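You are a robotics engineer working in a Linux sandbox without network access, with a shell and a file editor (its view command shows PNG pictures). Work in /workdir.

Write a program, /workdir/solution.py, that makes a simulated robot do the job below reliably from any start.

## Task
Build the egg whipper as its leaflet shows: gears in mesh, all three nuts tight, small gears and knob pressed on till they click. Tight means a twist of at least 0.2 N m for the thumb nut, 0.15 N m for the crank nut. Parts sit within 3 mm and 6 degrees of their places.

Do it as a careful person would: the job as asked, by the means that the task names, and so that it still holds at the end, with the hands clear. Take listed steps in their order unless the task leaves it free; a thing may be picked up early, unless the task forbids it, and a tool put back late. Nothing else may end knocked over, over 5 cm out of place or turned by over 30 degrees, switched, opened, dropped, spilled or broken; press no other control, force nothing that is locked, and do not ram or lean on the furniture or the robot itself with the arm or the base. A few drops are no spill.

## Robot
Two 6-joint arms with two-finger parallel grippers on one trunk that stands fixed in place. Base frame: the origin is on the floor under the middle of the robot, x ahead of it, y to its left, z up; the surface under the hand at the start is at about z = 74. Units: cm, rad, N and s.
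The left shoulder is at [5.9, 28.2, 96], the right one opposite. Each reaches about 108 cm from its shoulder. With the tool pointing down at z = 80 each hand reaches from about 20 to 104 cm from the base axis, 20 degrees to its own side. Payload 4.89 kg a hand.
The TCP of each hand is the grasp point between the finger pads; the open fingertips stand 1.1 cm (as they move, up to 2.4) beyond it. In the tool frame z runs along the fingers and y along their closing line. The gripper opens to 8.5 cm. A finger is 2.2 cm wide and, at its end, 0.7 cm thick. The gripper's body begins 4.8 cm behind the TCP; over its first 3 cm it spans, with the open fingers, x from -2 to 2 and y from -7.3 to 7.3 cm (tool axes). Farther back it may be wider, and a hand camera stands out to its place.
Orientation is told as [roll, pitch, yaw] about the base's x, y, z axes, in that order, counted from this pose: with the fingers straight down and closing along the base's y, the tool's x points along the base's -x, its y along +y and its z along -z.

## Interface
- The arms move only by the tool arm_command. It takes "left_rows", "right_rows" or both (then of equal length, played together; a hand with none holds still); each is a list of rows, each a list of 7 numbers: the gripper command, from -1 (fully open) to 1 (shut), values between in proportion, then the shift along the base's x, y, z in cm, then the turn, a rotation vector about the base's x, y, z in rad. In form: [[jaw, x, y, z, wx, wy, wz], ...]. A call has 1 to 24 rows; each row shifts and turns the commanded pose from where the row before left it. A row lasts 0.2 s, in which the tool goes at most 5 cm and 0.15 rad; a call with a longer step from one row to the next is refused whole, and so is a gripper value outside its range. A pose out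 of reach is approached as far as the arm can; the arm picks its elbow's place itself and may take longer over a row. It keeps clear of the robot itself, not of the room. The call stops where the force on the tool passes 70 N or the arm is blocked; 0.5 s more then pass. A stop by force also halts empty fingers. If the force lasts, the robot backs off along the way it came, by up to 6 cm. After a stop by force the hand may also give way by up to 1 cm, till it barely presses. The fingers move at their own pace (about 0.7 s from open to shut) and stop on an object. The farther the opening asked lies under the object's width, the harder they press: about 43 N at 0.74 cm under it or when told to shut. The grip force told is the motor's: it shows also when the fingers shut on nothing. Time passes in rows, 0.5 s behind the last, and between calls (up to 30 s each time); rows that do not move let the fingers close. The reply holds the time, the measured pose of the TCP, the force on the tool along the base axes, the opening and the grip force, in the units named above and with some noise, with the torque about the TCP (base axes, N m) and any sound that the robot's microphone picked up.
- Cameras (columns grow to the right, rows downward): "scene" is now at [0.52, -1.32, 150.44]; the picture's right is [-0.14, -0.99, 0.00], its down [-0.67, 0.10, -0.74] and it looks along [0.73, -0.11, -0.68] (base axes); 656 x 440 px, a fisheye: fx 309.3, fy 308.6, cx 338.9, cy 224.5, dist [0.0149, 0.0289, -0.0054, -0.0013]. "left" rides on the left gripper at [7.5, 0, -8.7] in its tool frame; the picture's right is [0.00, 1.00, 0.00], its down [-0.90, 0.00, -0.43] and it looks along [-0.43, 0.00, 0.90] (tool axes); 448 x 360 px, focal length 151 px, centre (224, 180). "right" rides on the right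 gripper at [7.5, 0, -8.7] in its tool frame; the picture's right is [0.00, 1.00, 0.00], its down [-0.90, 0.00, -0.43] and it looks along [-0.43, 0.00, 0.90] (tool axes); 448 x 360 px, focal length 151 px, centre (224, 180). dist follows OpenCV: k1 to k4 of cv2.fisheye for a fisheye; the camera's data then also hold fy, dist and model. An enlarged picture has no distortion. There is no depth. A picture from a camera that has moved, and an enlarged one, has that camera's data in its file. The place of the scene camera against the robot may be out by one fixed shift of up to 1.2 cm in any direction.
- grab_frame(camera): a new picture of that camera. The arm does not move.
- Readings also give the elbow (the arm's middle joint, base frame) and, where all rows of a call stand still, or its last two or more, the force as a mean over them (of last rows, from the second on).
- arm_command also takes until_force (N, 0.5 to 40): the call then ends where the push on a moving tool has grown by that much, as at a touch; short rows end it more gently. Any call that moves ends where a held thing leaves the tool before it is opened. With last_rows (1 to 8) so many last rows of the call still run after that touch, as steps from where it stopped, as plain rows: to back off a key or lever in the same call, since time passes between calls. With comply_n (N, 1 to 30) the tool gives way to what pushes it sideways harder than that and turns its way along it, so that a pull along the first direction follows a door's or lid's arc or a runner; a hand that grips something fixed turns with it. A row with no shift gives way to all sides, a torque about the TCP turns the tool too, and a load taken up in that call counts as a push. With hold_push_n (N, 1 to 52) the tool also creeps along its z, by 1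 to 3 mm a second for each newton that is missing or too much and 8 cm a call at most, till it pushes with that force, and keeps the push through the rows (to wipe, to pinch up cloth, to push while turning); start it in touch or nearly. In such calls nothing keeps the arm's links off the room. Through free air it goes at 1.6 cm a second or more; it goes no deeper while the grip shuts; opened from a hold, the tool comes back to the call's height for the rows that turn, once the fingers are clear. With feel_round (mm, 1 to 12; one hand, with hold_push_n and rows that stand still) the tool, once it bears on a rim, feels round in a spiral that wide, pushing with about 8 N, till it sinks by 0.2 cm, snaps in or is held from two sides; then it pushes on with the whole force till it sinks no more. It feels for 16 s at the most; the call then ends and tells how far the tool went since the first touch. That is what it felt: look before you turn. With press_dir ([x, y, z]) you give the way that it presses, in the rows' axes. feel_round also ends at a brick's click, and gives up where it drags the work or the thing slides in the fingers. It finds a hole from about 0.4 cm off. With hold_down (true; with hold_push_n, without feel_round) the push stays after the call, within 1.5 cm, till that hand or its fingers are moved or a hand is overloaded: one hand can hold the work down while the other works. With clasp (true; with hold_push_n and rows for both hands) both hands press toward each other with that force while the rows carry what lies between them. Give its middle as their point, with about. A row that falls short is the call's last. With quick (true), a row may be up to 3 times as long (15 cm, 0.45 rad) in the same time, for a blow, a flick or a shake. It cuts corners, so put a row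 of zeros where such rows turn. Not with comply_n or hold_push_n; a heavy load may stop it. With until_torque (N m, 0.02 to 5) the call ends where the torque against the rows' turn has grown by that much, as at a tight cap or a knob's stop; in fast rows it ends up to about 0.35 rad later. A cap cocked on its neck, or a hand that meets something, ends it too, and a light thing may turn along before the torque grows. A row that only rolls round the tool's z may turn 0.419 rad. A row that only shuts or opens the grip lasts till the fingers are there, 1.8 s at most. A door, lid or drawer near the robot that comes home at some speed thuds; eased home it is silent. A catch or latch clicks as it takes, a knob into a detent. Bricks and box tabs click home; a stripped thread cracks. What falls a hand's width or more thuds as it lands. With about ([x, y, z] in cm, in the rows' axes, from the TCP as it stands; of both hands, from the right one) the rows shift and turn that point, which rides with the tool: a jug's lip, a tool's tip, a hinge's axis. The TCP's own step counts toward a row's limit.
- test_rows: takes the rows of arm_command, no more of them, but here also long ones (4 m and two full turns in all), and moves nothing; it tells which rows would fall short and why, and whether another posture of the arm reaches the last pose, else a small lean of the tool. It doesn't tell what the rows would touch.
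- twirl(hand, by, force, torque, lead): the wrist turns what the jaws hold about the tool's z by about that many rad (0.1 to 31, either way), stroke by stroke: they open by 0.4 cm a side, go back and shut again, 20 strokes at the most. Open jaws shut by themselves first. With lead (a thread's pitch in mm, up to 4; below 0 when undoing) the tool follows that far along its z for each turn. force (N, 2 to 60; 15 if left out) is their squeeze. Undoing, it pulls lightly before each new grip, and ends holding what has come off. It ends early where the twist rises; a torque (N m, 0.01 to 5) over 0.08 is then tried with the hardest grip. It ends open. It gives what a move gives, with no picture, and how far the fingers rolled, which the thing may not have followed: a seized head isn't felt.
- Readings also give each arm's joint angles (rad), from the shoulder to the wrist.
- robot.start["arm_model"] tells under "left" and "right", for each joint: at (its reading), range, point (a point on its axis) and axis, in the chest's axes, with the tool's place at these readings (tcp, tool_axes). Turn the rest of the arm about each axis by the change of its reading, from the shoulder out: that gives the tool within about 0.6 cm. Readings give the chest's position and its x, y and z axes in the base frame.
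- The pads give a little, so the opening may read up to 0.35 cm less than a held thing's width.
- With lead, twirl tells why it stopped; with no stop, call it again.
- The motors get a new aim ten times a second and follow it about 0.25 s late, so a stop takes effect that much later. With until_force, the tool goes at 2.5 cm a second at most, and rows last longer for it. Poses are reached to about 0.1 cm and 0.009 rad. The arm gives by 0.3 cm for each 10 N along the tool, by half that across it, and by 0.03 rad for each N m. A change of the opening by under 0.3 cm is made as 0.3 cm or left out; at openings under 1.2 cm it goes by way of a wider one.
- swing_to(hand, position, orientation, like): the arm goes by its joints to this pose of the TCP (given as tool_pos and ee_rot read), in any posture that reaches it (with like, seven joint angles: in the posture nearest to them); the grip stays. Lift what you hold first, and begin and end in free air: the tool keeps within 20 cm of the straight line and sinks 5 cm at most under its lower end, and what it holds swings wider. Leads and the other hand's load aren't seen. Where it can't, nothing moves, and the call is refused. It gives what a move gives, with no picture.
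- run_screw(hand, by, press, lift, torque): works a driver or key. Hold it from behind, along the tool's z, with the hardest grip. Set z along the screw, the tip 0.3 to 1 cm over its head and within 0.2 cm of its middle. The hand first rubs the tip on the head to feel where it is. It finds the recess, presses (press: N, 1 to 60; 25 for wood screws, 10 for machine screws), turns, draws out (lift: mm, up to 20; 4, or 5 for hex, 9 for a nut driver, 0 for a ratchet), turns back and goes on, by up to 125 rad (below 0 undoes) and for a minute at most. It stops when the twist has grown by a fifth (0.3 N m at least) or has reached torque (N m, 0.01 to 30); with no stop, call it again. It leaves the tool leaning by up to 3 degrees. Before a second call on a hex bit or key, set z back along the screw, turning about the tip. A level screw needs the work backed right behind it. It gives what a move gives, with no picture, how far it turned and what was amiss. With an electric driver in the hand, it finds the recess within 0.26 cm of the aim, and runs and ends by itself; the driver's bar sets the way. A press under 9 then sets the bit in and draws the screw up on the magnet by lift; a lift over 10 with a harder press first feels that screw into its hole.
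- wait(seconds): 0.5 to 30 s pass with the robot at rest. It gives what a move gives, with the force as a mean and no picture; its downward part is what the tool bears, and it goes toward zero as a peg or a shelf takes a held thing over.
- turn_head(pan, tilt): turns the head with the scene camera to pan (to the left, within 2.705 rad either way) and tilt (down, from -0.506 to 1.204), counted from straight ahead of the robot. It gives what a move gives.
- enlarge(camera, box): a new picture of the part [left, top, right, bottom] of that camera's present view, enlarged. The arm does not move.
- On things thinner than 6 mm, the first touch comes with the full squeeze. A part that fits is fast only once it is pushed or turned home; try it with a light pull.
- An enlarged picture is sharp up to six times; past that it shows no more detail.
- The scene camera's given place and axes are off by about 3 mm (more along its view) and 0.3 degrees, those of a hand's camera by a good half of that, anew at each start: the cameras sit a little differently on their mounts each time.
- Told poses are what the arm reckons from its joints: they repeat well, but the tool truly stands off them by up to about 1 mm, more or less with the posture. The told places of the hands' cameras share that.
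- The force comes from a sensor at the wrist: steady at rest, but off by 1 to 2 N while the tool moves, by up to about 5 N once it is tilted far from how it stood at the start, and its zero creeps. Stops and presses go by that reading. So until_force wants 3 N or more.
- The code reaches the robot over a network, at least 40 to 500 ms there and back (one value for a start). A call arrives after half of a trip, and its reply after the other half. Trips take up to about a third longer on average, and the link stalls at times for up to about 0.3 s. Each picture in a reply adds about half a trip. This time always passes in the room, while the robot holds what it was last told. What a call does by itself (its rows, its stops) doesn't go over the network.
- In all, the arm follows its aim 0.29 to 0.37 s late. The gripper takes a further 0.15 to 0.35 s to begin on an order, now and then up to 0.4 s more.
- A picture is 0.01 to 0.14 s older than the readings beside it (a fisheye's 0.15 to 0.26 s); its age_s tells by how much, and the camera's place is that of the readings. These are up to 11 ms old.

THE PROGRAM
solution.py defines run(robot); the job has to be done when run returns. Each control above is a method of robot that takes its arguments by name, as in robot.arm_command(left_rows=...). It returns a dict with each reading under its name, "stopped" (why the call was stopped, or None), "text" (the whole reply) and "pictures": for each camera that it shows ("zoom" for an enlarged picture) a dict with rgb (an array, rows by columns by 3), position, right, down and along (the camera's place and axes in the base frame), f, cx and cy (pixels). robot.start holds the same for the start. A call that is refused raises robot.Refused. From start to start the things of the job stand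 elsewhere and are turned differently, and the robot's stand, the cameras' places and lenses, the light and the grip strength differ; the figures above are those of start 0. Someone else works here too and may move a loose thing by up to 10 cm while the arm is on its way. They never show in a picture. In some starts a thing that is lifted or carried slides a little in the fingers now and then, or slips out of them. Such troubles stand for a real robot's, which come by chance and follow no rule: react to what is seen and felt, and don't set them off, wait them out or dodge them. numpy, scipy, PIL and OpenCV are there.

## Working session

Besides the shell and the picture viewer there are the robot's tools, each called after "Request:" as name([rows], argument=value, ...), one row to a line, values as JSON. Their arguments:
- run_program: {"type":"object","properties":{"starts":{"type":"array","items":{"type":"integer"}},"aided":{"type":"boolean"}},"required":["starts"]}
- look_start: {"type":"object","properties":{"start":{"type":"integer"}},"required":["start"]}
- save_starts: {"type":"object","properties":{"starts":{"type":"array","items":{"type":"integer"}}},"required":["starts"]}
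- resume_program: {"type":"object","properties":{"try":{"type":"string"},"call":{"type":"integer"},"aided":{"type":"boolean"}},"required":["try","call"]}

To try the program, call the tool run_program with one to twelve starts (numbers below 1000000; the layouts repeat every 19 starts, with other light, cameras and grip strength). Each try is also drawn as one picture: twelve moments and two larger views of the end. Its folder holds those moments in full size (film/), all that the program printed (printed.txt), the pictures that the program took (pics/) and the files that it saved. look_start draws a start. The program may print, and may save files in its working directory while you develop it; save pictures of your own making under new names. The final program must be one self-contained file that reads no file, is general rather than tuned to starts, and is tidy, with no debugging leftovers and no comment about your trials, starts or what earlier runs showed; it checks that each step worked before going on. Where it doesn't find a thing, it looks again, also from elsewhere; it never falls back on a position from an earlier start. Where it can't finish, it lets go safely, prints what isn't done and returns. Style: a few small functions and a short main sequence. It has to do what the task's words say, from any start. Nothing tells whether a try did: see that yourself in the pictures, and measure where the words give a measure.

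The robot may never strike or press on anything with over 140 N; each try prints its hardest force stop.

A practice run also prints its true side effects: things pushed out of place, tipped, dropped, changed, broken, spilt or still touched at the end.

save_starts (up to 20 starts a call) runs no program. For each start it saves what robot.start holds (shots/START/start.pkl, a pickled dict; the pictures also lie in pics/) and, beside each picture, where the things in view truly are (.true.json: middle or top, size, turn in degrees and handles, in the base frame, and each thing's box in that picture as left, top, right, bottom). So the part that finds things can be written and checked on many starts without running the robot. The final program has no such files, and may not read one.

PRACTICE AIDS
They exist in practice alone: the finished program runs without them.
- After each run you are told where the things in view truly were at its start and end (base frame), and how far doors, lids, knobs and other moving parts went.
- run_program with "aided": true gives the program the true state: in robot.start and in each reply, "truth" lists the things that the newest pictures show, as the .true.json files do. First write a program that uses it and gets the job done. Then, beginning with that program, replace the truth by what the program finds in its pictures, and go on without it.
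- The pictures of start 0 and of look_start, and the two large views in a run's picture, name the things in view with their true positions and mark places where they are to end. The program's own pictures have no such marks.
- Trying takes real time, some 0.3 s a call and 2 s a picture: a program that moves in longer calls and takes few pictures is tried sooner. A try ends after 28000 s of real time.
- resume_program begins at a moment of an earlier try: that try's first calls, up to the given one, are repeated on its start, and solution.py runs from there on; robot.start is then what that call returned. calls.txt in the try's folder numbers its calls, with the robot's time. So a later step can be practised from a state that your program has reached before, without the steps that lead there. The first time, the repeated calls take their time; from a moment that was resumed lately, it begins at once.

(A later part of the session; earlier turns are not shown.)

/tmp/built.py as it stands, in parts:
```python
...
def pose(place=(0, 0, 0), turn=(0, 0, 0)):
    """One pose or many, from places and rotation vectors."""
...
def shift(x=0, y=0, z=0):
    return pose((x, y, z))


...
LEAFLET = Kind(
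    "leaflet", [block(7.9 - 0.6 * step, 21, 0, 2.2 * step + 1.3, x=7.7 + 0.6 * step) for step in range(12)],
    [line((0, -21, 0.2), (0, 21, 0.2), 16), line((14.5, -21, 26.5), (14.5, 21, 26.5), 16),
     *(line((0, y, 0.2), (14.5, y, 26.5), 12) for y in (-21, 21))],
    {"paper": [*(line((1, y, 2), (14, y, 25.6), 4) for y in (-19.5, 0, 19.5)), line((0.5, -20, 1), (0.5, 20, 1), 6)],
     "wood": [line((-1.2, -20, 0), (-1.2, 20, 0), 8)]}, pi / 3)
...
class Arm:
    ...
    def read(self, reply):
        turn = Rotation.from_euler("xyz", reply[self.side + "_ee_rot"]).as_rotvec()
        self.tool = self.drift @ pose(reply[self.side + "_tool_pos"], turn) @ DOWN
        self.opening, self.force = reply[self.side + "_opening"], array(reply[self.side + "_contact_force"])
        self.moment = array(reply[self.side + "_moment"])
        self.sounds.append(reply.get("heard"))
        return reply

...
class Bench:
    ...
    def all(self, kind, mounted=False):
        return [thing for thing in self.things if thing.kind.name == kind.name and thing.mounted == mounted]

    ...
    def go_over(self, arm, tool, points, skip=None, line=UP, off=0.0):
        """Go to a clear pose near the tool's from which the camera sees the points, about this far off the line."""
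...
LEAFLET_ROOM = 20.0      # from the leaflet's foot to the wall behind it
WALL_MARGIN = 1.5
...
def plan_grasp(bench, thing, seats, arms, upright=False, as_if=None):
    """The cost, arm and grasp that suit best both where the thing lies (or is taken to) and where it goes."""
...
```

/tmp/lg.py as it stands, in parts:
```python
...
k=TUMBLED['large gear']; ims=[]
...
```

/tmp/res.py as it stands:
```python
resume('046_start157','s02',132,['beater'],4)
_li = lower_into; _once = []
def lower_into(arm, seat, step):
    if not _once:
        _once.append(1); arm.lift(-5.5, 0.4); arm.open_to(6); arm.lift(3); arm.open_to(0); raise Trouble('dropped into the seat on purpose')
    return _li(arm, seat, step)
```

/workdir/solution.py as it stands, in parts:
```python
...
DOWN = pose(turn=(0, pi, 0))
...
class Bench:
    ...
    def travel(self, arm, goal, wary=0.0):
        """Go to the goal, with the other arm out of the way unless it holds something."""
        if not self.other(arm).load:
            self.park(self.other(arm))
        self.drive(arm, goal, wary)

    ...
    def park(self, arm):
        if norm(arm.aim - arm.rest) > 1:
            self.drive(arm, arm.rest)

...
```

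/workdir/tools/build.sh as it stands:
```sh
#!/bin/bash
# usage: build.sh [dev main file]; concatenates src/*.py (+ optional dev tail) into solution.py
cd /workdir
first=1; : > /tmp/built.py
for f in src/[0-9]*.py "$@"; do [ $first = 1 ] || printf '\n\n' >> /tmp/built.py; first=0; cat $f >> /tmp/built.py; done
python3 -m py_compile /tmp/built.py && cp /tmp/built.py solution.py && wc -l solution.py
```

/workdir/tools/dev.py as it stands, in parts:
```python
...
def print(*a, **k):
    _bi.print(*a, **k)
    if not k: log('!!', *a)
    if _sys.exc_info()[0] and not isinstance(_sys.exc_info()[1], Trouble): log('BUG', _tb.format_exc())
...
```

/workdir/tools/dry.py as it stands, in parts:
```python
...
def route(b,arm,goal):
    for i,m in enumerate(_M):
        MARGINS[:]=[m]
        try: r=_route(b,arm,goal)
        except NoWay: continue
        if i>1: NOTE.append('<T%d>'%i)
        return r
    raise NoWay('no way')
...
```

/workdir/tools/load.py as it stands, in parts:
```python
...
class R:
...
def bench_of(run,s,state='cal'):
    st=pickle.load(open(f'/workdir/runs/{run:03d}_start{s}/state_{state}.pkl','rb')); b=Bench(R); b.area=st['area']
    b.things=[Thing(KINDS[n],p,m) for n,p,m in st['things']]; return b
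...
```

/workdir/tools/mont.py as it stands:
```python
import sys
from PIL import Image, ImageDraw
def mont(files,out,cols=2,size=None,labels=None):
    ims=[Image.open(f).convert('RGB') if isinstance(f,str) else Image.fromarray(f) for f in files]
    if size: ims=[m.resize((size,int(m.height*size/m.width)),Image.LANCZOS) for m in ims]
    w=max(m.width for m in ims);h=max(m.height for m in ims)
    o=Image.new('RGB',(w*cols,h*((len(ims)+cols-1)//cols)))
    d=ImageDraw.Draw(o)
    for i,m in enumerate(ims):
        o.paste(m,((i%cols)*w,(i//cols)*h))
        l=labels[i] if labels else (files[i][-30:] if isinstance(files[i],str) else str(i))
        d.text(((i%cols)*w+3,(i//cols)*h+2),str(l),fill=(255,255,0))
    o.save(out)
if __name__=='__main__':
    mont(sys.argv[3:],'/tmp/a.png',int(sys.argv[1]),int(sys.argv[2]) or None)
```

```bash
cd /workdir; grep -v "sup=0\.[0-4]" runs/047_start157/log.txt | cut -c1-190 | head -90
```

```text
-- step 3 beater call 132
  v001 overview
  v002 fit beater n=1 sup=0.57 at [ 46.885 -13.289  84.923] d=[ 0.703 -0.804  0.017] tilt=[0.761 0.643] dyaw=0.083
  v011 fit beater n=2 sup=0.64 at [ 47.173 -13.157  84.196] d=[ 0.289  0.132 -0.727] tilt=[0.734 0.645] dyaw=0.019
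  v012 fit beater n=1 sup=0.67 at [ 47.164 -13.16   84.199] d=[-0.01  -0.003  0.003] tilt=[0.734 0.645] dyaw=-0.001
  v013 fit beater n=1 sup=0.65 at [ 47.182 -13.163  84.198] d=[ 0.008 -0.007  0.002] tilt=[0.733 0.646] dyaw=0.001
  v014 overview
  pick right beater [ 47.173 -13.157  84.196] tilt 0
  #157 r310 arm_c {'until_force': 12} z=91.25 F=[-0.2 -1.1  0.6] M=[ 0.15 -0.03  0.  ] open=7.40  
  v015 fit beater n=2 sup=0.61 at [ 47.219 -13.138  84.21 ] d=[0.046 0.019 0.014] tilt=[0.734 0.646] dyaw=0.001
  v016 fit beater n=1 sup=0.68 at [ 47.136 -13.056  84.217] d=[-0.037  0.101  0.021] tilt=[0.742 0.636] dyaw=-0.012
  v017 fit beater n=1 sup=0.60 at [ 47.195 -13.105  84.111] d=[0.019 0.054 0.042] tilt=[0.697 0.686] dyaw=0.054
  v018 fit beater n=1 sup=0.62 at [ 47.004 -12.977  84.064] d=[0.242 0.108 0.088] tilt=[0.717 0.664] dyaw=0.025
  v019 fit beater n=1 sup=0.68 at [ 47.05  -12.935  83.879] d=[0.214 0.163 0.274] tilt=[0.731 0.653] dyaw=0.002
  v020 fit beater n=1 sup=0.71 at [ 47.237 -13.002  83.666] d=[0.017 0.163 0.487] tilt=[0.701 0.676] dyaw=0.038
  held open=3.40
  v021 fit beater n=1 sup=0.58 at [ 47.133 -13.157  87.093] d=[ 0.009 -0.004  0.007] tilt=[0.696 0.688] dyaw=0.002
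  v022 fit beater n=1 sup=0.67 at [ 47.181 -13.152  86.857] d=[-0.034  0.016  0.243] tilt=[0.706 0.677] dyaw=-0.013
  v023 fit beater n=1 sup=0.62 at [ 47.186 -13.106  86.867] d=[-0.023  0.061  0.234] tilt=[0.693 0.681] dyaw=0.001
  v024 fit beater n=1 sup=0.66 at [ 47.3   -13.155  86.614] d=[-0.147  0.054  0.487] tilt=[0.707 0.669] dyaw=-0.027
  #166 r326 arm_c {'until_force': 12} z=79.40 F=[ 0.4 -0.6  0.9] M=[0.08 0.06 0.01] open=3.40  
  v025 fit beater n=1 sup=0.61 at [ 35.882 -37.587  76.459] d=[ 0.004 -0.003  0.003] tilt=[0.731 0.649] dyaw=0.000
  v026 fit beater n=1 sup=0.66 at [ 35.66  -37.465  76.596] d=[ 0.255  0.024 -0.135] tilt=[0.743 0.635] dyaw=-0.018
  v027 fit beater n=1 sup=0.65 at [ 35.846 -37.479  76.38 ] d=[0.08  0.083 0.082] tilt=[0.72  0.644] dyaw=0.003
  v028 fit beater n=1 sup=0.69 at [ 36.019 -37.566  76.074] d=[-0.112  0.068  0.389] tilt=[0.73  0.637] dyaw=-0.022
  #169 r332 arm_c {'until_force': 5.0} z=77.09 F=[ 0.2 -0.4  0.8] M=[0.06 0.   0.01] open=3.40 stopped in row 12 (right hand): FORCE 
  set down at [ 35.912 -37.604  75.203] axis [0.75  0.656 0.088]
  v029 fit beater n=1 sup=0.68 at [ 35.442 -37.175  75.216] d=[-0.471  0.428  0.013] tilt=[0.781 0.618] dyaw=-0.049
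  v030 fit beater n=1 sup=0.69 at [ 35.441 -37.175  75.216] d=[0.036 0.02  0.013] tilt=[0.781 0.618] dyaw=0.007
  v033 fit beater n=1 sup=0.64 at [ 35.466 -37.204  75.233] d=[ 0.066 -0.055  0.029] tilt=[0.779 0.621] dyaw=0.002
  v034 fit beater n=2 sup=0.66 at [ 35.443 -37.178  75.243] d=[ 0.002 -0.003  0.027] tilt=[0.78  0.619] dyaw=0.001
  v035 fit beater n=1 sup=0.69 at [ 35.441 -37.178  75.248] d=[-0.003  0.     0.005] tilt=[0.781 0.618] dyaw=-0.001
  v036 fit beater n=1 sup=0.67 at [ 35.445 -37.181  75.245] d=[ 0.002 -0.002  0.002] tilt=[0.78  0.619] dyaw=0.001
  v037 fit beater n=2 sup=0.66 at [ 35.445 -37.18   75.236] d=[ 0.003 -0.005  0.02 ] tilt=[0.78 0.62] dyaw=0.002
  v038 fit beater n=1 sup=0.70 at [ 35.443 -37.179  75.241] d=[-0.002  0.001  0.005] tilt=[0.781 0.619] dyaw=-0.001
  v039 fit beater n=1 sup=0.67 at [ 35.446 -37.178  75.241] d=[0.001 0.002 0.005] tilt=[0.78 0.62] dyaw=0.000
  v040 fit beater n=2 sup=0.67 at [ 35.444 -37.183  75.251] d=[-0.021  0.021  0.018] tilt=[0.78 0.62] dyaw=-0.002
  v041 fit beater n=1 sup=0.69 at [ 35.443 -37.181  75.257] d=[-0.001  0.002  0.007] tilt=[0.781 0.618] dyaw=-0.002
  v042 fit beater n=1 sup=0.66 at [ 35.446 -37.183  75.253] d=[0.001 0.    0.003] tilt=[0.779 0.62 ] dyaw=0.001
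  v043 fit beater n=2 sup=0.67 at [ 35.446 -37.179  75.213] d=[ 0.004 -0.004 -0.003] tilt=[0.78  0.619] dyaw=0.001
  v044 fit beater n=1 sup=0.71 at [ 35.439 -37.179  75.22 ] d=[-0.006  0.     0.008] tilt=[0.781 0.618] dyaw=-0.001
  v045 fit beater n=1 sup=0.69 at [ 35.452 -37.184  75.214] d=[ 0.006 -0.005  0.001] tilt=[0.779 0.62 ] dyaw=0.001
  v046 fit beater n=2 sup=0.66 at [ 35.448 -37.182  75.176] d=[ 0.007 -0.008 -0.04 ] tilt=[0.779 0.619] dyaw=0.002
  v047 fit beater n=1 sup=0.71 at [ 35.442 -37.177  75.183] d=[-0.007  0.005  0.007] tilt=[0.78  0.618] dyaw=-0.002
  v048 fit beater n=1 sup=0.66 at [ 35.456 -37.188  75.178] d=[ 0.008 -0.006  0.003] tilt=[0.778 0.621] dyaw=0.002
  v049 fit beater n=2 sup=0.69 at [ 35.454 -37.187  75.153] d=[-0.012  0.017 -0.08 ] tilt=[0.778 0.62 ] dyaw=-0.001
  v050 fit beater n=1 sup=0.70 at [ 35.445 -37.179  75.16 ] d=[-0.009  0.008  0.008] tilt=[0.78  0.618] dyaw=-0.002
  v051 fit beater n=1 sup=0.67 at [ 35.46  -37.194  75.153] d=[ 0.006 -0.008  0.001] tilt=[0.777 0.621] dyaw=0.002
  v052 overview
  pick right beater [ 35.443 -37.178  75.243] tilt 32
  #190 r364 arm_c {'until_force': 12} z=82.04 F=[ 0.1 -0.3  1.7] M=[ 0.11 -0.11  0.03] open=4.96  
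  v053 fit beater n=2 sup=0.67 at [ 35.462 -37.175  75.255] d=[0.019 0.003 0.012] tilt=[0.782 0.617] dyaw=-0.002
  v054 fit beater n=1 sup=0.73 at [ 35.517 -37.214  75.266] d=[ 0.074 -0.035  0.023] tilt=[0.778 0.622] dyaw=0.004
  held open=3.52
  v061 fit beater n=1 sup=0.52 at [ 35.435 -37.176  78.183] d=[-0.039  0.09   0.062] tilt=[0.785 0.613] dyaw=0.000
  v062 fit beater n=1 sup=0.54 at [ 35.242 -37.214  77.449] d=[-0.275  0.177  0.78 ] tilt=[0.769 0.564] dyaw=-0.027
  #199 r381 arm_c {'until_force': 12} z=83.23 F=[ 2.2 -1.6  1.3] M=[0.03 0.32 0.26] open=3.52  
  v063 fit beater n=1 sup=0.51 at [ 53.882 -38.495  75.979] d=[-0.003  0.006 -0.004] tilt=[-0.005 -0.002] dyaw=-0.000
  v064 fit beater n=1 sup=0.50 at [ 54.758 -38.012  75.974] d=[-0.591 -0.022  0.805] tilt=[-0.001 -0.002] dyaw=-0.001
  v065 fit beater n=1 sup=0.52 at [ 53.782 -38.459  75.983] d=[ 0.033  0.088 -0.061] tilt=[-0.003 -0.001] dyaw=-0.001
  #202 r386 arm_c {'until_force': 5.0} z=81.15 F=[ 2.2 -1.4  1.5] M=[0.03 0.28 0.23] open=3.52 stopped in row 11 (right hand): FORCE 
  set down at [ 53.965 -38.501  74.   ] axis [0. 0. 1.]
  v067 fit beater n=1 sup=1.00 at [ 54.183 -38.313  73.963] d=[ 0.218  0.187 -0.037] tilt=[0.001 0.   ] dyaw=0.000
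  v068 fit beater n=1 sup=1.00 at [ 54.19  -38.306  73.959] d=[ 0.023 -0.004 -0.041] tilt=[-0. -0.] dyaw=0.000
  v071 fit beater n=2 sup=0.81 at [ 54.192 -38.313  73.951] d=[ 0.009  0.    -0.012] tilt=[0.    0.001] dyaw=0.000
  v072 fit beater n=1 sup=1.00 at [ 54.19  -38.312  73.94 ] d=[-0.001  0.001 -0.011] tilt=[-0.     0.001] dyaw=0.000
  v073 fit beater n=1 sup=0.82 at [ 54.193 -38.316  73.954] d=[ 0.002 -0.002  0.003] tilt=[-0.     0.001] dyaw=0.000
  v074 fit beater n=2 sup=0.85 at [ 54.198 -38.307  73.939] d=[ 0.008 -0.002 -0.021] tilt=[-0. -0.] dyaw=0.000
  v075 fit beater n=1 sup=1.00 at [ 54.195 -38.305  73.931] d=[-0.003  0.002 -0.008] tilt=[-0. -0.] dyaw=0.000
  v076 fit beater n=1 sup=0.85 at [ 54.2   -38.312  73.943] d=[ 0.002 -0.004  0.004] tilt=[-0.  0.] dyaw=-0.000
  v077 fit beater n=2 sup=0.79 at [ 54.238 -38.324  73.95 ] d=[ 0.056 -0.011 -0.013] tilt=[-0.006  0.002] dyaw=0.002
  v078 fit beater n=1 sup=1.00 at [ 54.236 -38.324  73.94 ] d=[-0.002  0.    -0.01 ] tilt=[-0.006  0.002] dyaw=0.000
  v079 fit beater n=1 sup=0.78 at [ 54.239 -38.326  73.953] d=[ 0.001 -0.001  0.003] tilt=[-0.006  0.002] dyaw=-0.000
  v080 fit beater n=2 sup=0.84 at [ 54.236 -38.325  73.937] d=[ 0.046 -0.02  -0.023] tilt=[-0.005  0.002] dyaw=0.001
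  v081 fit beater n=1 sup=1.00 at [ 54.233 -38.324  73.93 ] d=[-0.003  0.002 -0.007] tilt=[-0.005  0.002] dyaw=0.000
  v082 fit beater n=1 sup=0.83 at [ 54.238 -38.329  73.941] d=[ 0.002 -0.003  0.005] tilt=[-0.005  0.002] dyaw=-0.000
  pick right beater [ 54.192 -38.313  73.951] tilt 0
  #215 r402 arm_c {'until_force': 12} z=86.51 F=[-0.6 -1.1  0.7] M=[ 0.16 -0.09  0.  ] open=4.96  
  v083 fit beater n=2 sup=0.98 at [ 54.187 -38.337  73.929] d=[-0.004 -0.024 -0.022] tilt=[0.    0.001] dyaw=0.000
  v084 fit beater n=1 sup=0.90 at [ 54.196 -38.329  73.896] d=[ 0.005 -0.008  0.021] tilt=[-0.001 -0.001] dyaw=-0.000
  held open=3.52
  v085 fit deck n=1 sup=1.00 at [46.149 -9.971 83.2  ] d=[-0.027 -0.096 -0.003] tilt=[ 0. -0.] dyaw=0.002
  v086 fit deck n=1 sup=1.00 at [46.122 -9.977 83.198] d=[-0.027 -0.006 -0.002] tilt=[ 0. -0.] dyaw=-0.000
  v087 fit beater n=1 sup=0.90 at [ 55.663 -12.366  89.259] d=[-0.001 -0.    -0.001] tilt=[0.001 0.002] dyaw=0.000
  v088 fit beater n=1 sup=0.94 at [ 48.05  -12.056  84.748] d=[-0.  0. -0.] tilt=[0.001 0.002] dyaw=-0.000
  v089 fit beater n=1 sup=0.94 at [ 48.155 -12.065  84.785] d=[-0.  0.  0.] tilt=[0.001 0.002] dyaw=-0.000
!! Trouble: dropped into the seat on purpose.
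  #234 r427 wait {'seconds': 0.5} z=90.29 F=[-0.4 -0.4  0.6] M=[ 0.05 -0.07  0.  ] open=0.00  
  #235 r428 wait {'seconds': 0.5} z=90.29 F=[-0.5 -0.7  0.5] M=[ 0.09 -0.07 -0.02] open=0.00  
-- step 3 beater call 237
```

```bash
cd /workdir; cat tools/dry.py; cat > /tmp/t_wall.py <<'E'
exec(open('/workdir/tools/load.py').read())
for run,s in [(43,s) for s in range(131,141)]+[(45,s) for s in range(141,150)]:
    st=pickle.load(open(f'/workdir/runs/{run:03d}_start{s}/state_cal.pkl','rb')); b=bench_of(run,s); old=b.area.copy()
    new=b.area+st['head'][:2,3]; new[1,0]=min([new[1,0]]+[l.pose[0,3]+LEAFLET_ROOM for l in b.all(LEAFLET)])-WALL_MARGIN
    out=[]
    for t in b.things:
        if t.kind.grip and t.pose[0,3]>new[1,0]-16:
            r=[]
            for area in (old,new):
                b.area=area
                for a in b.arms: a.aim=a.tool=a.rest; a.opening=t.kind.grip.width+1.4
                p=plan_grasp(b,t,t.pose[None],b.arms); ok='-'
                if p:
                    b.travel=lambda arm,goal,wary=0: (b.route(arm,goal), setattr(arm,'aim',goal))
                    try: b.go_over(p[1],p[2],t.outline,t); b.route(p[1],shift(z=3.5)@p[2]); ok='ok'
                    except NoWay as e: ok=str(e)
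                r.append('%.1f %s'%(p[0] if p else -1,ok))
            out.append('%s %.1f: %s'%(t.kind.name,new[1,0]-t.pose[0,3],' / '.join(r)))
    print(s,'%.1f -> %.1f'%(old[1,0],new[1,0]),' | '.join(out),flush=True)
E
(OMP_NUM_THREADS=1 python3 /tmp/t_wall.py > /tmp/t_wall.txt 2>&1 &) ; echo "resume('046_start156','s02',116,['beater'],4)" > /tmp/res.py; tools/build.sh tools/dev.py /tmp/res.py
```

```text
"""kinematic dry run of the whole program on the surveyed layouts (no vision, no physics)"""
exec(open('/workdir/tools/load.py').read())
import os,traceback
from multiprocessing import Pool
def things_of(s):
    f=f'/workdir/cache/things{s}.pkl'
    if not os.path.exists(f):
        d=saved(s); v=View(mosaic([d['scene',i] for i in (4,1,0,2,3,5)])); A=table_extent(v); out=[(t.kind.name,t.pose) for t in survey(v,A)]
        pickle.dump((out,A),open(f,'wb'))
    return pickle.load(open(f,'rb'))
class R:
    class Refused(Exception): pass
    start={s+k:v for s,p in(('left',[69,28,104]),('right',[54,-27,108])) for k,v in (('_tool_pos',p),('_ee_rot',[0,0,0]),('_opening',8.5),('_contact_force',[0,0,0]),('_moment',[0,0,0]))}
ROWS=[0]
def follow(s,poses,**o):
    path=np.r_[[s.aim],poses]; assert norm(np.diff(path[:,:3,3],axis=0),axis=1).max()<5.01 and norm(turn_of(path[1:]@inv(path[:-1])),axis=1).max()<.151
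    if not s.reaches(path[-1],1): print('  unreachable',s.side,path[-1,:3,3])
    ROWS[0]+=len(poses); s.aim=s.tool=path[-1]; s.opening=(1-s.jaw)*4.25 if not s.load else s.load.kind.grip.width; return {'stopped':None}
Arm.follow=follow; Arm.look=lambda *a:'view'; Arm.twirl=lambda s,*a,**k:{'stopped':'rose to the torque'}
def check_hold(arm,*a): arm.load.pose=arm.tool@arm.hold; arm.opening=arm.load.kind.grip.width
def refine(v,k,F,*a,**o): return F,1
def inspect(bench,arm,thing,tool):
    bench.go_over(arm, tool, thing.outline, thing); return 'view'
def turn_to_fit(*a): pass
def press(b,a,s): pass
STEPS=[Step(s.kind,s.host,s.place,s.entry,s.marks,s.proud,press if s.finish and s.finish.__name__=='press' else s.finish,s.which,s.droop) for s in STEPS]
def lower_into(arm,seat,step): arm.move(shift(z=max(step.proud,arm.short()))@seat@inv(arm.hold)); return True
def set_down(bench,arm,places):
    place=best_seat(bench,arm,places); bench.travel(arm,shift(z=2.0)@place@inv(arm.hold)); arm.move(place@inv(arm.hold)); NOTE.append('relay(%s %d,%d->%d,%d %s)'%(arm.load.kind.name,*P0[0],*place[:2,3],'up' if place[2,2]>.7 else 'lying')); let_go(arm)
_pick=pick; P0=[0]; NOTE=[]
def pick(bench,arm,thing,tool,v):
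    P0[0]=thing.pose[:2,3]; NOTE.append('%s%s'%(arm.side[0],'' if tool[2,2]<-.98 else '%.0f'%np.degrees(np.arccos(-tool[2,2])))); _pick(bench,arm,thing,tool,v)
_route=Bench.route; _M=list(MARGINS)
def route(b,arm,goal):
    for i,m in enumerate(_M):
        MARGINS[:]=[m]
        try: r=_route(b,arm,goal)
        except NoWay: continue
        if i>1: NOTE.append('<T%d>'%i)
        return r
    raise NoWay('no way')
Bench.route=route
def one(s):
    global overview
    cv2.setNumThreads(1); del NOTE[:]; t0=time.process_time(); ROWS[0]=0
    T,A=things_of(s); TS=pickle.load(open('/workdir/cache/truth_scene.pkl','rb'))[s]; b=Bench(R); b.area=A; b.first_view=None; t0=time.process_time()
    d=saved(s); V=View(mosaic([d['scene',i] for i in (4,1,0,2,3,5)]))
    def overview(b):
        for a in b.arms: b.park(a)
        return V
    for k in dict.fromkeys(SEARCH_ORDER):
        tr=[F for n,F,_ in TS if n==k.name]; de=[F for n,F in T if n==k.name]
        use=tr+[F for F in de if not any(norm((F-G)[:2,3])<4 for G in tr)]
        b.things+=[Thing(k,F,k is BASE) for F in use[:SEARCH_ORDER.count(k)]]
    for t in b.all(BRIDGE): b.things.append(Thing(STAND,shift(*t.pose[:2,3],TABLE)@spin(yaw_of(t.pose))))
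    for st in STEPS:
        if not b.all(st.kind): NOTE.append('NO '+st.kind.name); b.things.append(Thing(st.kind,shift(40,30,74)@st.kind.rests[0]))
        try: mount(b,st)
        except Trouble as e: NOTE.append('\n  TROUBLE %s at %s: %s'%(st.kind.name,b.all(st.kind)[0].pose[:3,3],e)); break
        except Exception: NOTE.append(traceback.format_exc()); break
    return '%d cpu%.0f rows%d '%(s,time.process_time()-t0,ROWS[0])+' '.join(NOTE)
if __name__=='__main__':
    for r in Pool(2).imap(one,[int(a) for a in sys.argv[1:]] or range(19)): print(r,flush=True)
2046 solution.py
```

Request:
resume_program(try="046_start156", call=116, aided=true)

```text
start 156: the program ran to its end; ended at 489 s after 179 calls; force stops 0; side effects: none; picture: runs/048_start156/film.png
truly, at the start (base frame, cm): whipper base middle [51.7, 1.6, 81.2], turned 148.0 degrees; whipper bowl middle [55.6, -21.2, 77.8], turned -82.0 degrees; gear deck middle [50.2, 26.1, 76.6], turned -26.0 degrees; bridge plate middle [69.6, 23.8, 75.8], turned -93.0 degrees; beater middle [88.0, -27.4, 78.2], turned 46.0 degrees; beater middle [62.8, -35.6, 78.2], turned -136.0 degrees; large gear middle [76.7, -6.4, 78.5], turned 121.0 degrees; spacer sleeve middle [86.2, 33.8, 75.3], turned 54.0 degrees; spacer sleeve middle [79.2, 23.2, 75.3], turned 44.0 degrees; crank arm middle [74.7, 4.4, 75.2], turned 180.0 degrees; funnel middle [72.4, -33.7, 80.1], turned -93.0 degrees; yolk strainer middle [82.8, -38.5, 74.9], turned -166.0 degrees; small gear middle [38.7, -24.7, 74.8], turned 24.0 degrees; small gear middle [91.0, -41.3, 74.8], turned -74.0 degrees; thumb nut middle [80.6, 43.8, 74.8], turned 143.0 degrees; thumb nut middle [62.8, 42.2, 74.8], turned -177.0 degrees
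truly, at the end (base frame, cm): whipper base middle [51.7, 1.6, 81.2], turned 148.0 degrees; whipper bowl middle [51.3, 1.0, 79.4], turned -27.0 degrees; gear deck middle [51.4, 1.1, 84.5], turned 148.0 degrees; bridge plate middle [69.6, 23.8, 75.8], turned -93.0 degrees; beater middle [54.2, 1.7, 81.6], turned 44.0 degrees; beater middle [50.7, 3.9, 81.6], turned -32.0 degrees; large gear middle [76.7, -6.4, 78.5], turned 121.0 degrees; spacer sleeve middle [86.2, 33.8, 75.3], turned 54.0 degrees; spacer sleeve middle [79.2, 23.2, 75.3], turned 44.0 degrees; crank arm middle [74.7, 4.4, 75.2], turned 180.0 degrees; funnel middle [72.4, -33.7, 80.1], turned -93.0 degrees; yolk strainer middle [82.8, -38.5, 74.9], turned -166.0 degrees; small gear middle [38.7, -24.7, 74.8], turned 24.0 degrees; small gear middle [91.0, -41.3, 74.8], turned -74.0 degrees; thumb nut middle [80.6, 43.8, 74.8], turned 143.0 degrees; thumb nut middle [62.8, 42.2, 74.8], turned -177.0 degrees
```

```bash
cd /workdir; cat /tmp/t_wall.txt; grep -v " fit " runs/048_start156/log.txt | cut -c1-190 | head -50
```

```text
131 109.0 -> 107.1 small gear 9.6: 3.3 ok / 3.3 ok | strainer 12.7: 3.3 ok / 3.3 ok | sleeve 15.6: 2.5 ok / 2.5 ok
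132 106.0 -> 103.3 small gear 9.5: 2.8 ok / 2.9 ok
133 102.0 -> 102.1 funnel 7.3: 3.7 ok / 3.6 ok | crank nut 13.3: 5.7 ok / 5.7 ok
134 109.0 -> 107.9 
135 115.5 -> 112.2 funnel 14.6: 1.3 ok / 1.3 ok | strainer 8.4: 4.0 ok / 4.0 ok
136 104.5 -> 102.0 knob 2.9: 7.5 ok / -1.0 -
137 105.5 -> 103.2 beater 15.8: 0.9 ok / 0.9 ok | small gear 11.6: 2.5 ok / 2.5 ok
138 109.5 -> 107.9 thumb nut 12.4: 5.3 ok / 5.3 ok
139 114.5 -> 112.7 small gear 15.7: 3.1 ok / 3.1 ok | strainer 7.5: 4.5 ok / 4.5 ok
140 104.5 -> 102.7 strainer 8.9: 3.2 ok / 3.3 ok
141 114.0 -> 112.6 
142 104.5 -> 102.8 small gear 7.9: 3.5 ok / 3.6 ok | knob 12.1: 6.2 ok / 6.2 ok
143 109.5 -> 108.2 small gear 11.2: 3.0 ok / 3.0 ok | thumb nut 14.0: 4.2 ok / 4.2 ok
144 103.5 -> 102.3 small gear 15.1: 3.4 ok / 3.4 ok | strainer 13.8: 3.2 ok / 3.2 ok
145 104.0 -> 101.7 funnel 9.0: 0.2 ok / 0.5 ok | strainer 8.6: 3.8 ok / 4.0 ok | crank nut 14.6: 5.3 ok / 5.3 ok
146 108.0 -> 103.7 funnel 8.2: 2.0 ok / 2.7 ok | strainer 7.4: 3.3 ok / 3.7 ok
147 108.5 -> 107.6 thumb nut 14.5: 4.1 ok / 4.1 ok | crank nut 12.3: 4.7 ok / 4.7 ok
148 109.5 -> 107.8 beater 15.4: 1.1 ok / 1.1 ok | small gear 6.3: 2.9 ok / 3.0 ok
149 109.0 -> 107.8 strainer 15.9: 3.3 ok / 3.3 ok
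-- step 3 beater call 116
  v075 overview
  v196 overview
  pick right beater [51.84   5.009 84.261] tilt 39
  #251 r483 arm_c {'until_force': 12} z=91.44 F=[-0.9  1.1  0. ] M=[-0.14 -0.12 -0.1 ] open=4.99  
  held open=3.48
  #260 r523 arm_c {'until_force': 12} z=84.58 F=[ 0.5 -0.9  1.2] M=[ 0.19 -0.08 -0.08] open=3.48  
  #263 r530 arm_c {'until_force': 5.0} z=82.51 F=[ 0.4 -0.6  2.6] M=[ 0.12 -0.01 -0.04] open=3.48 stopped in row 12 (right hand): FORCE 
  set down at [39.45  22.476 74.   ] axis [0. 0. 1.]
  pick left beater [39.345 22.408 73.915] tilt 0
  #277 r560 arm_c {'until_force': 12} z=86.53 F=[ 0.6 -0.1  0.1] M=[0.01 0.09 0.01] open=4.99  
  held open=3.52
  lined [-0.045 -0.004] [1.065 2.851 3.501]
  #292 r606 arm_c {'until_force': 6.0} z=86.07 F=[0.9 0.  1. ] M=[0.02 0.08 0.01] open=3.52 stopped in row 24 (left hand): FORCE 
  left [-0.03  -0.013  0.795] True
   TRUE beater W [-2.061 -2.01   7.576] yaw 44.0 tilt 0 [77.3, 85.8]
   TRUE beater W [ 2.073 -1.998  7.576] yaw -32.0 tilt 0 [77.3, 85.8]
== s03 done: call 295 t=488.4 real=612
END cpu 105 real 612
```

```bash
cd /workdir; cat > /tmp/t_bump.py <<'E'
exec(open('/workdir/tools/load.py').read())
b=bench_of(46,156); a=b.arms[0]; calls=[]
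class Rob:
    def arm_command(s,**k):
        calls.append((len(k['left_rows']),{x:y for x,y in k.items() if x!='left_rows'}))
        return dict(R.start,stopped=s.stop,text='')
a.robot=Rob(); a.robot.stop='stopped in row 3 (left hand): the force on the tool passed its limit at 70 N'
goal=shift(70,20,95)@DOWN
try: b.travel(a,goal)
except NoWay as e: print('NoWay',e,a.bumps)
a.bumps=[array([72,20,95.])]; a.robot.stop=None; b.travel(a,goal); print(calls); b.park(a); print(calls)
E
OMP_NUM_THREADS=1 python3 /tmp/t_bump.py; time OMP_NUM_THREADS=1 python3 tools/dry.py 3 6 13 15 | cut -c1-250; tools/build.sh; awk 'length>120' solution.py; python3 -m pyflakes solution.py 2>/dev/null; grep -n -i -E "\blog\(|truth|open\(|pickle|imwrite|start [0-9]|debug|trial" solution.py; cp -r src /tmp/src_ctx15b; cp solution.py /tmp/final_a.py
```

```text
NoWay the left arm stopped: stopped in row 3 (left hand): the force on the tool passed its limit at 70 N [array([ 38.,  53., 112.])]
[(13, {}), (9, {}), (4, {'until_force': 12})]
[(13, {}), (9, {}), (4, {'until_force': 12}), (13, {'until_force': 12})]
3 cpu27 rows1132 r l r r l r r l l l l NO thumb nut l l l l39 relay(knob 85,41->75,43 up) l r r
6 cpu22 rows1189 r l r r r r relay(small gear 97,-36->51,-18 up) r r l l l l l l l l39 relay(knob 96,27->46,0 up) r r r29
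13 cpu22 rows1063 r l r r r r r l l l l l l l l r r
15 cpu31 rows1240 r l r r r r relay(small gear 100,-42->54,-38 up) r r l l l l l l l r relay(knob 84,-2->46,-15 lying) r39 relay(knob 46,-15->46,-25 up) r r r
1934 solution.py
526:    light = np.log(rgb + 8)
real	0m58.323s
user	1m41.553s
sys	0m0.753s
```

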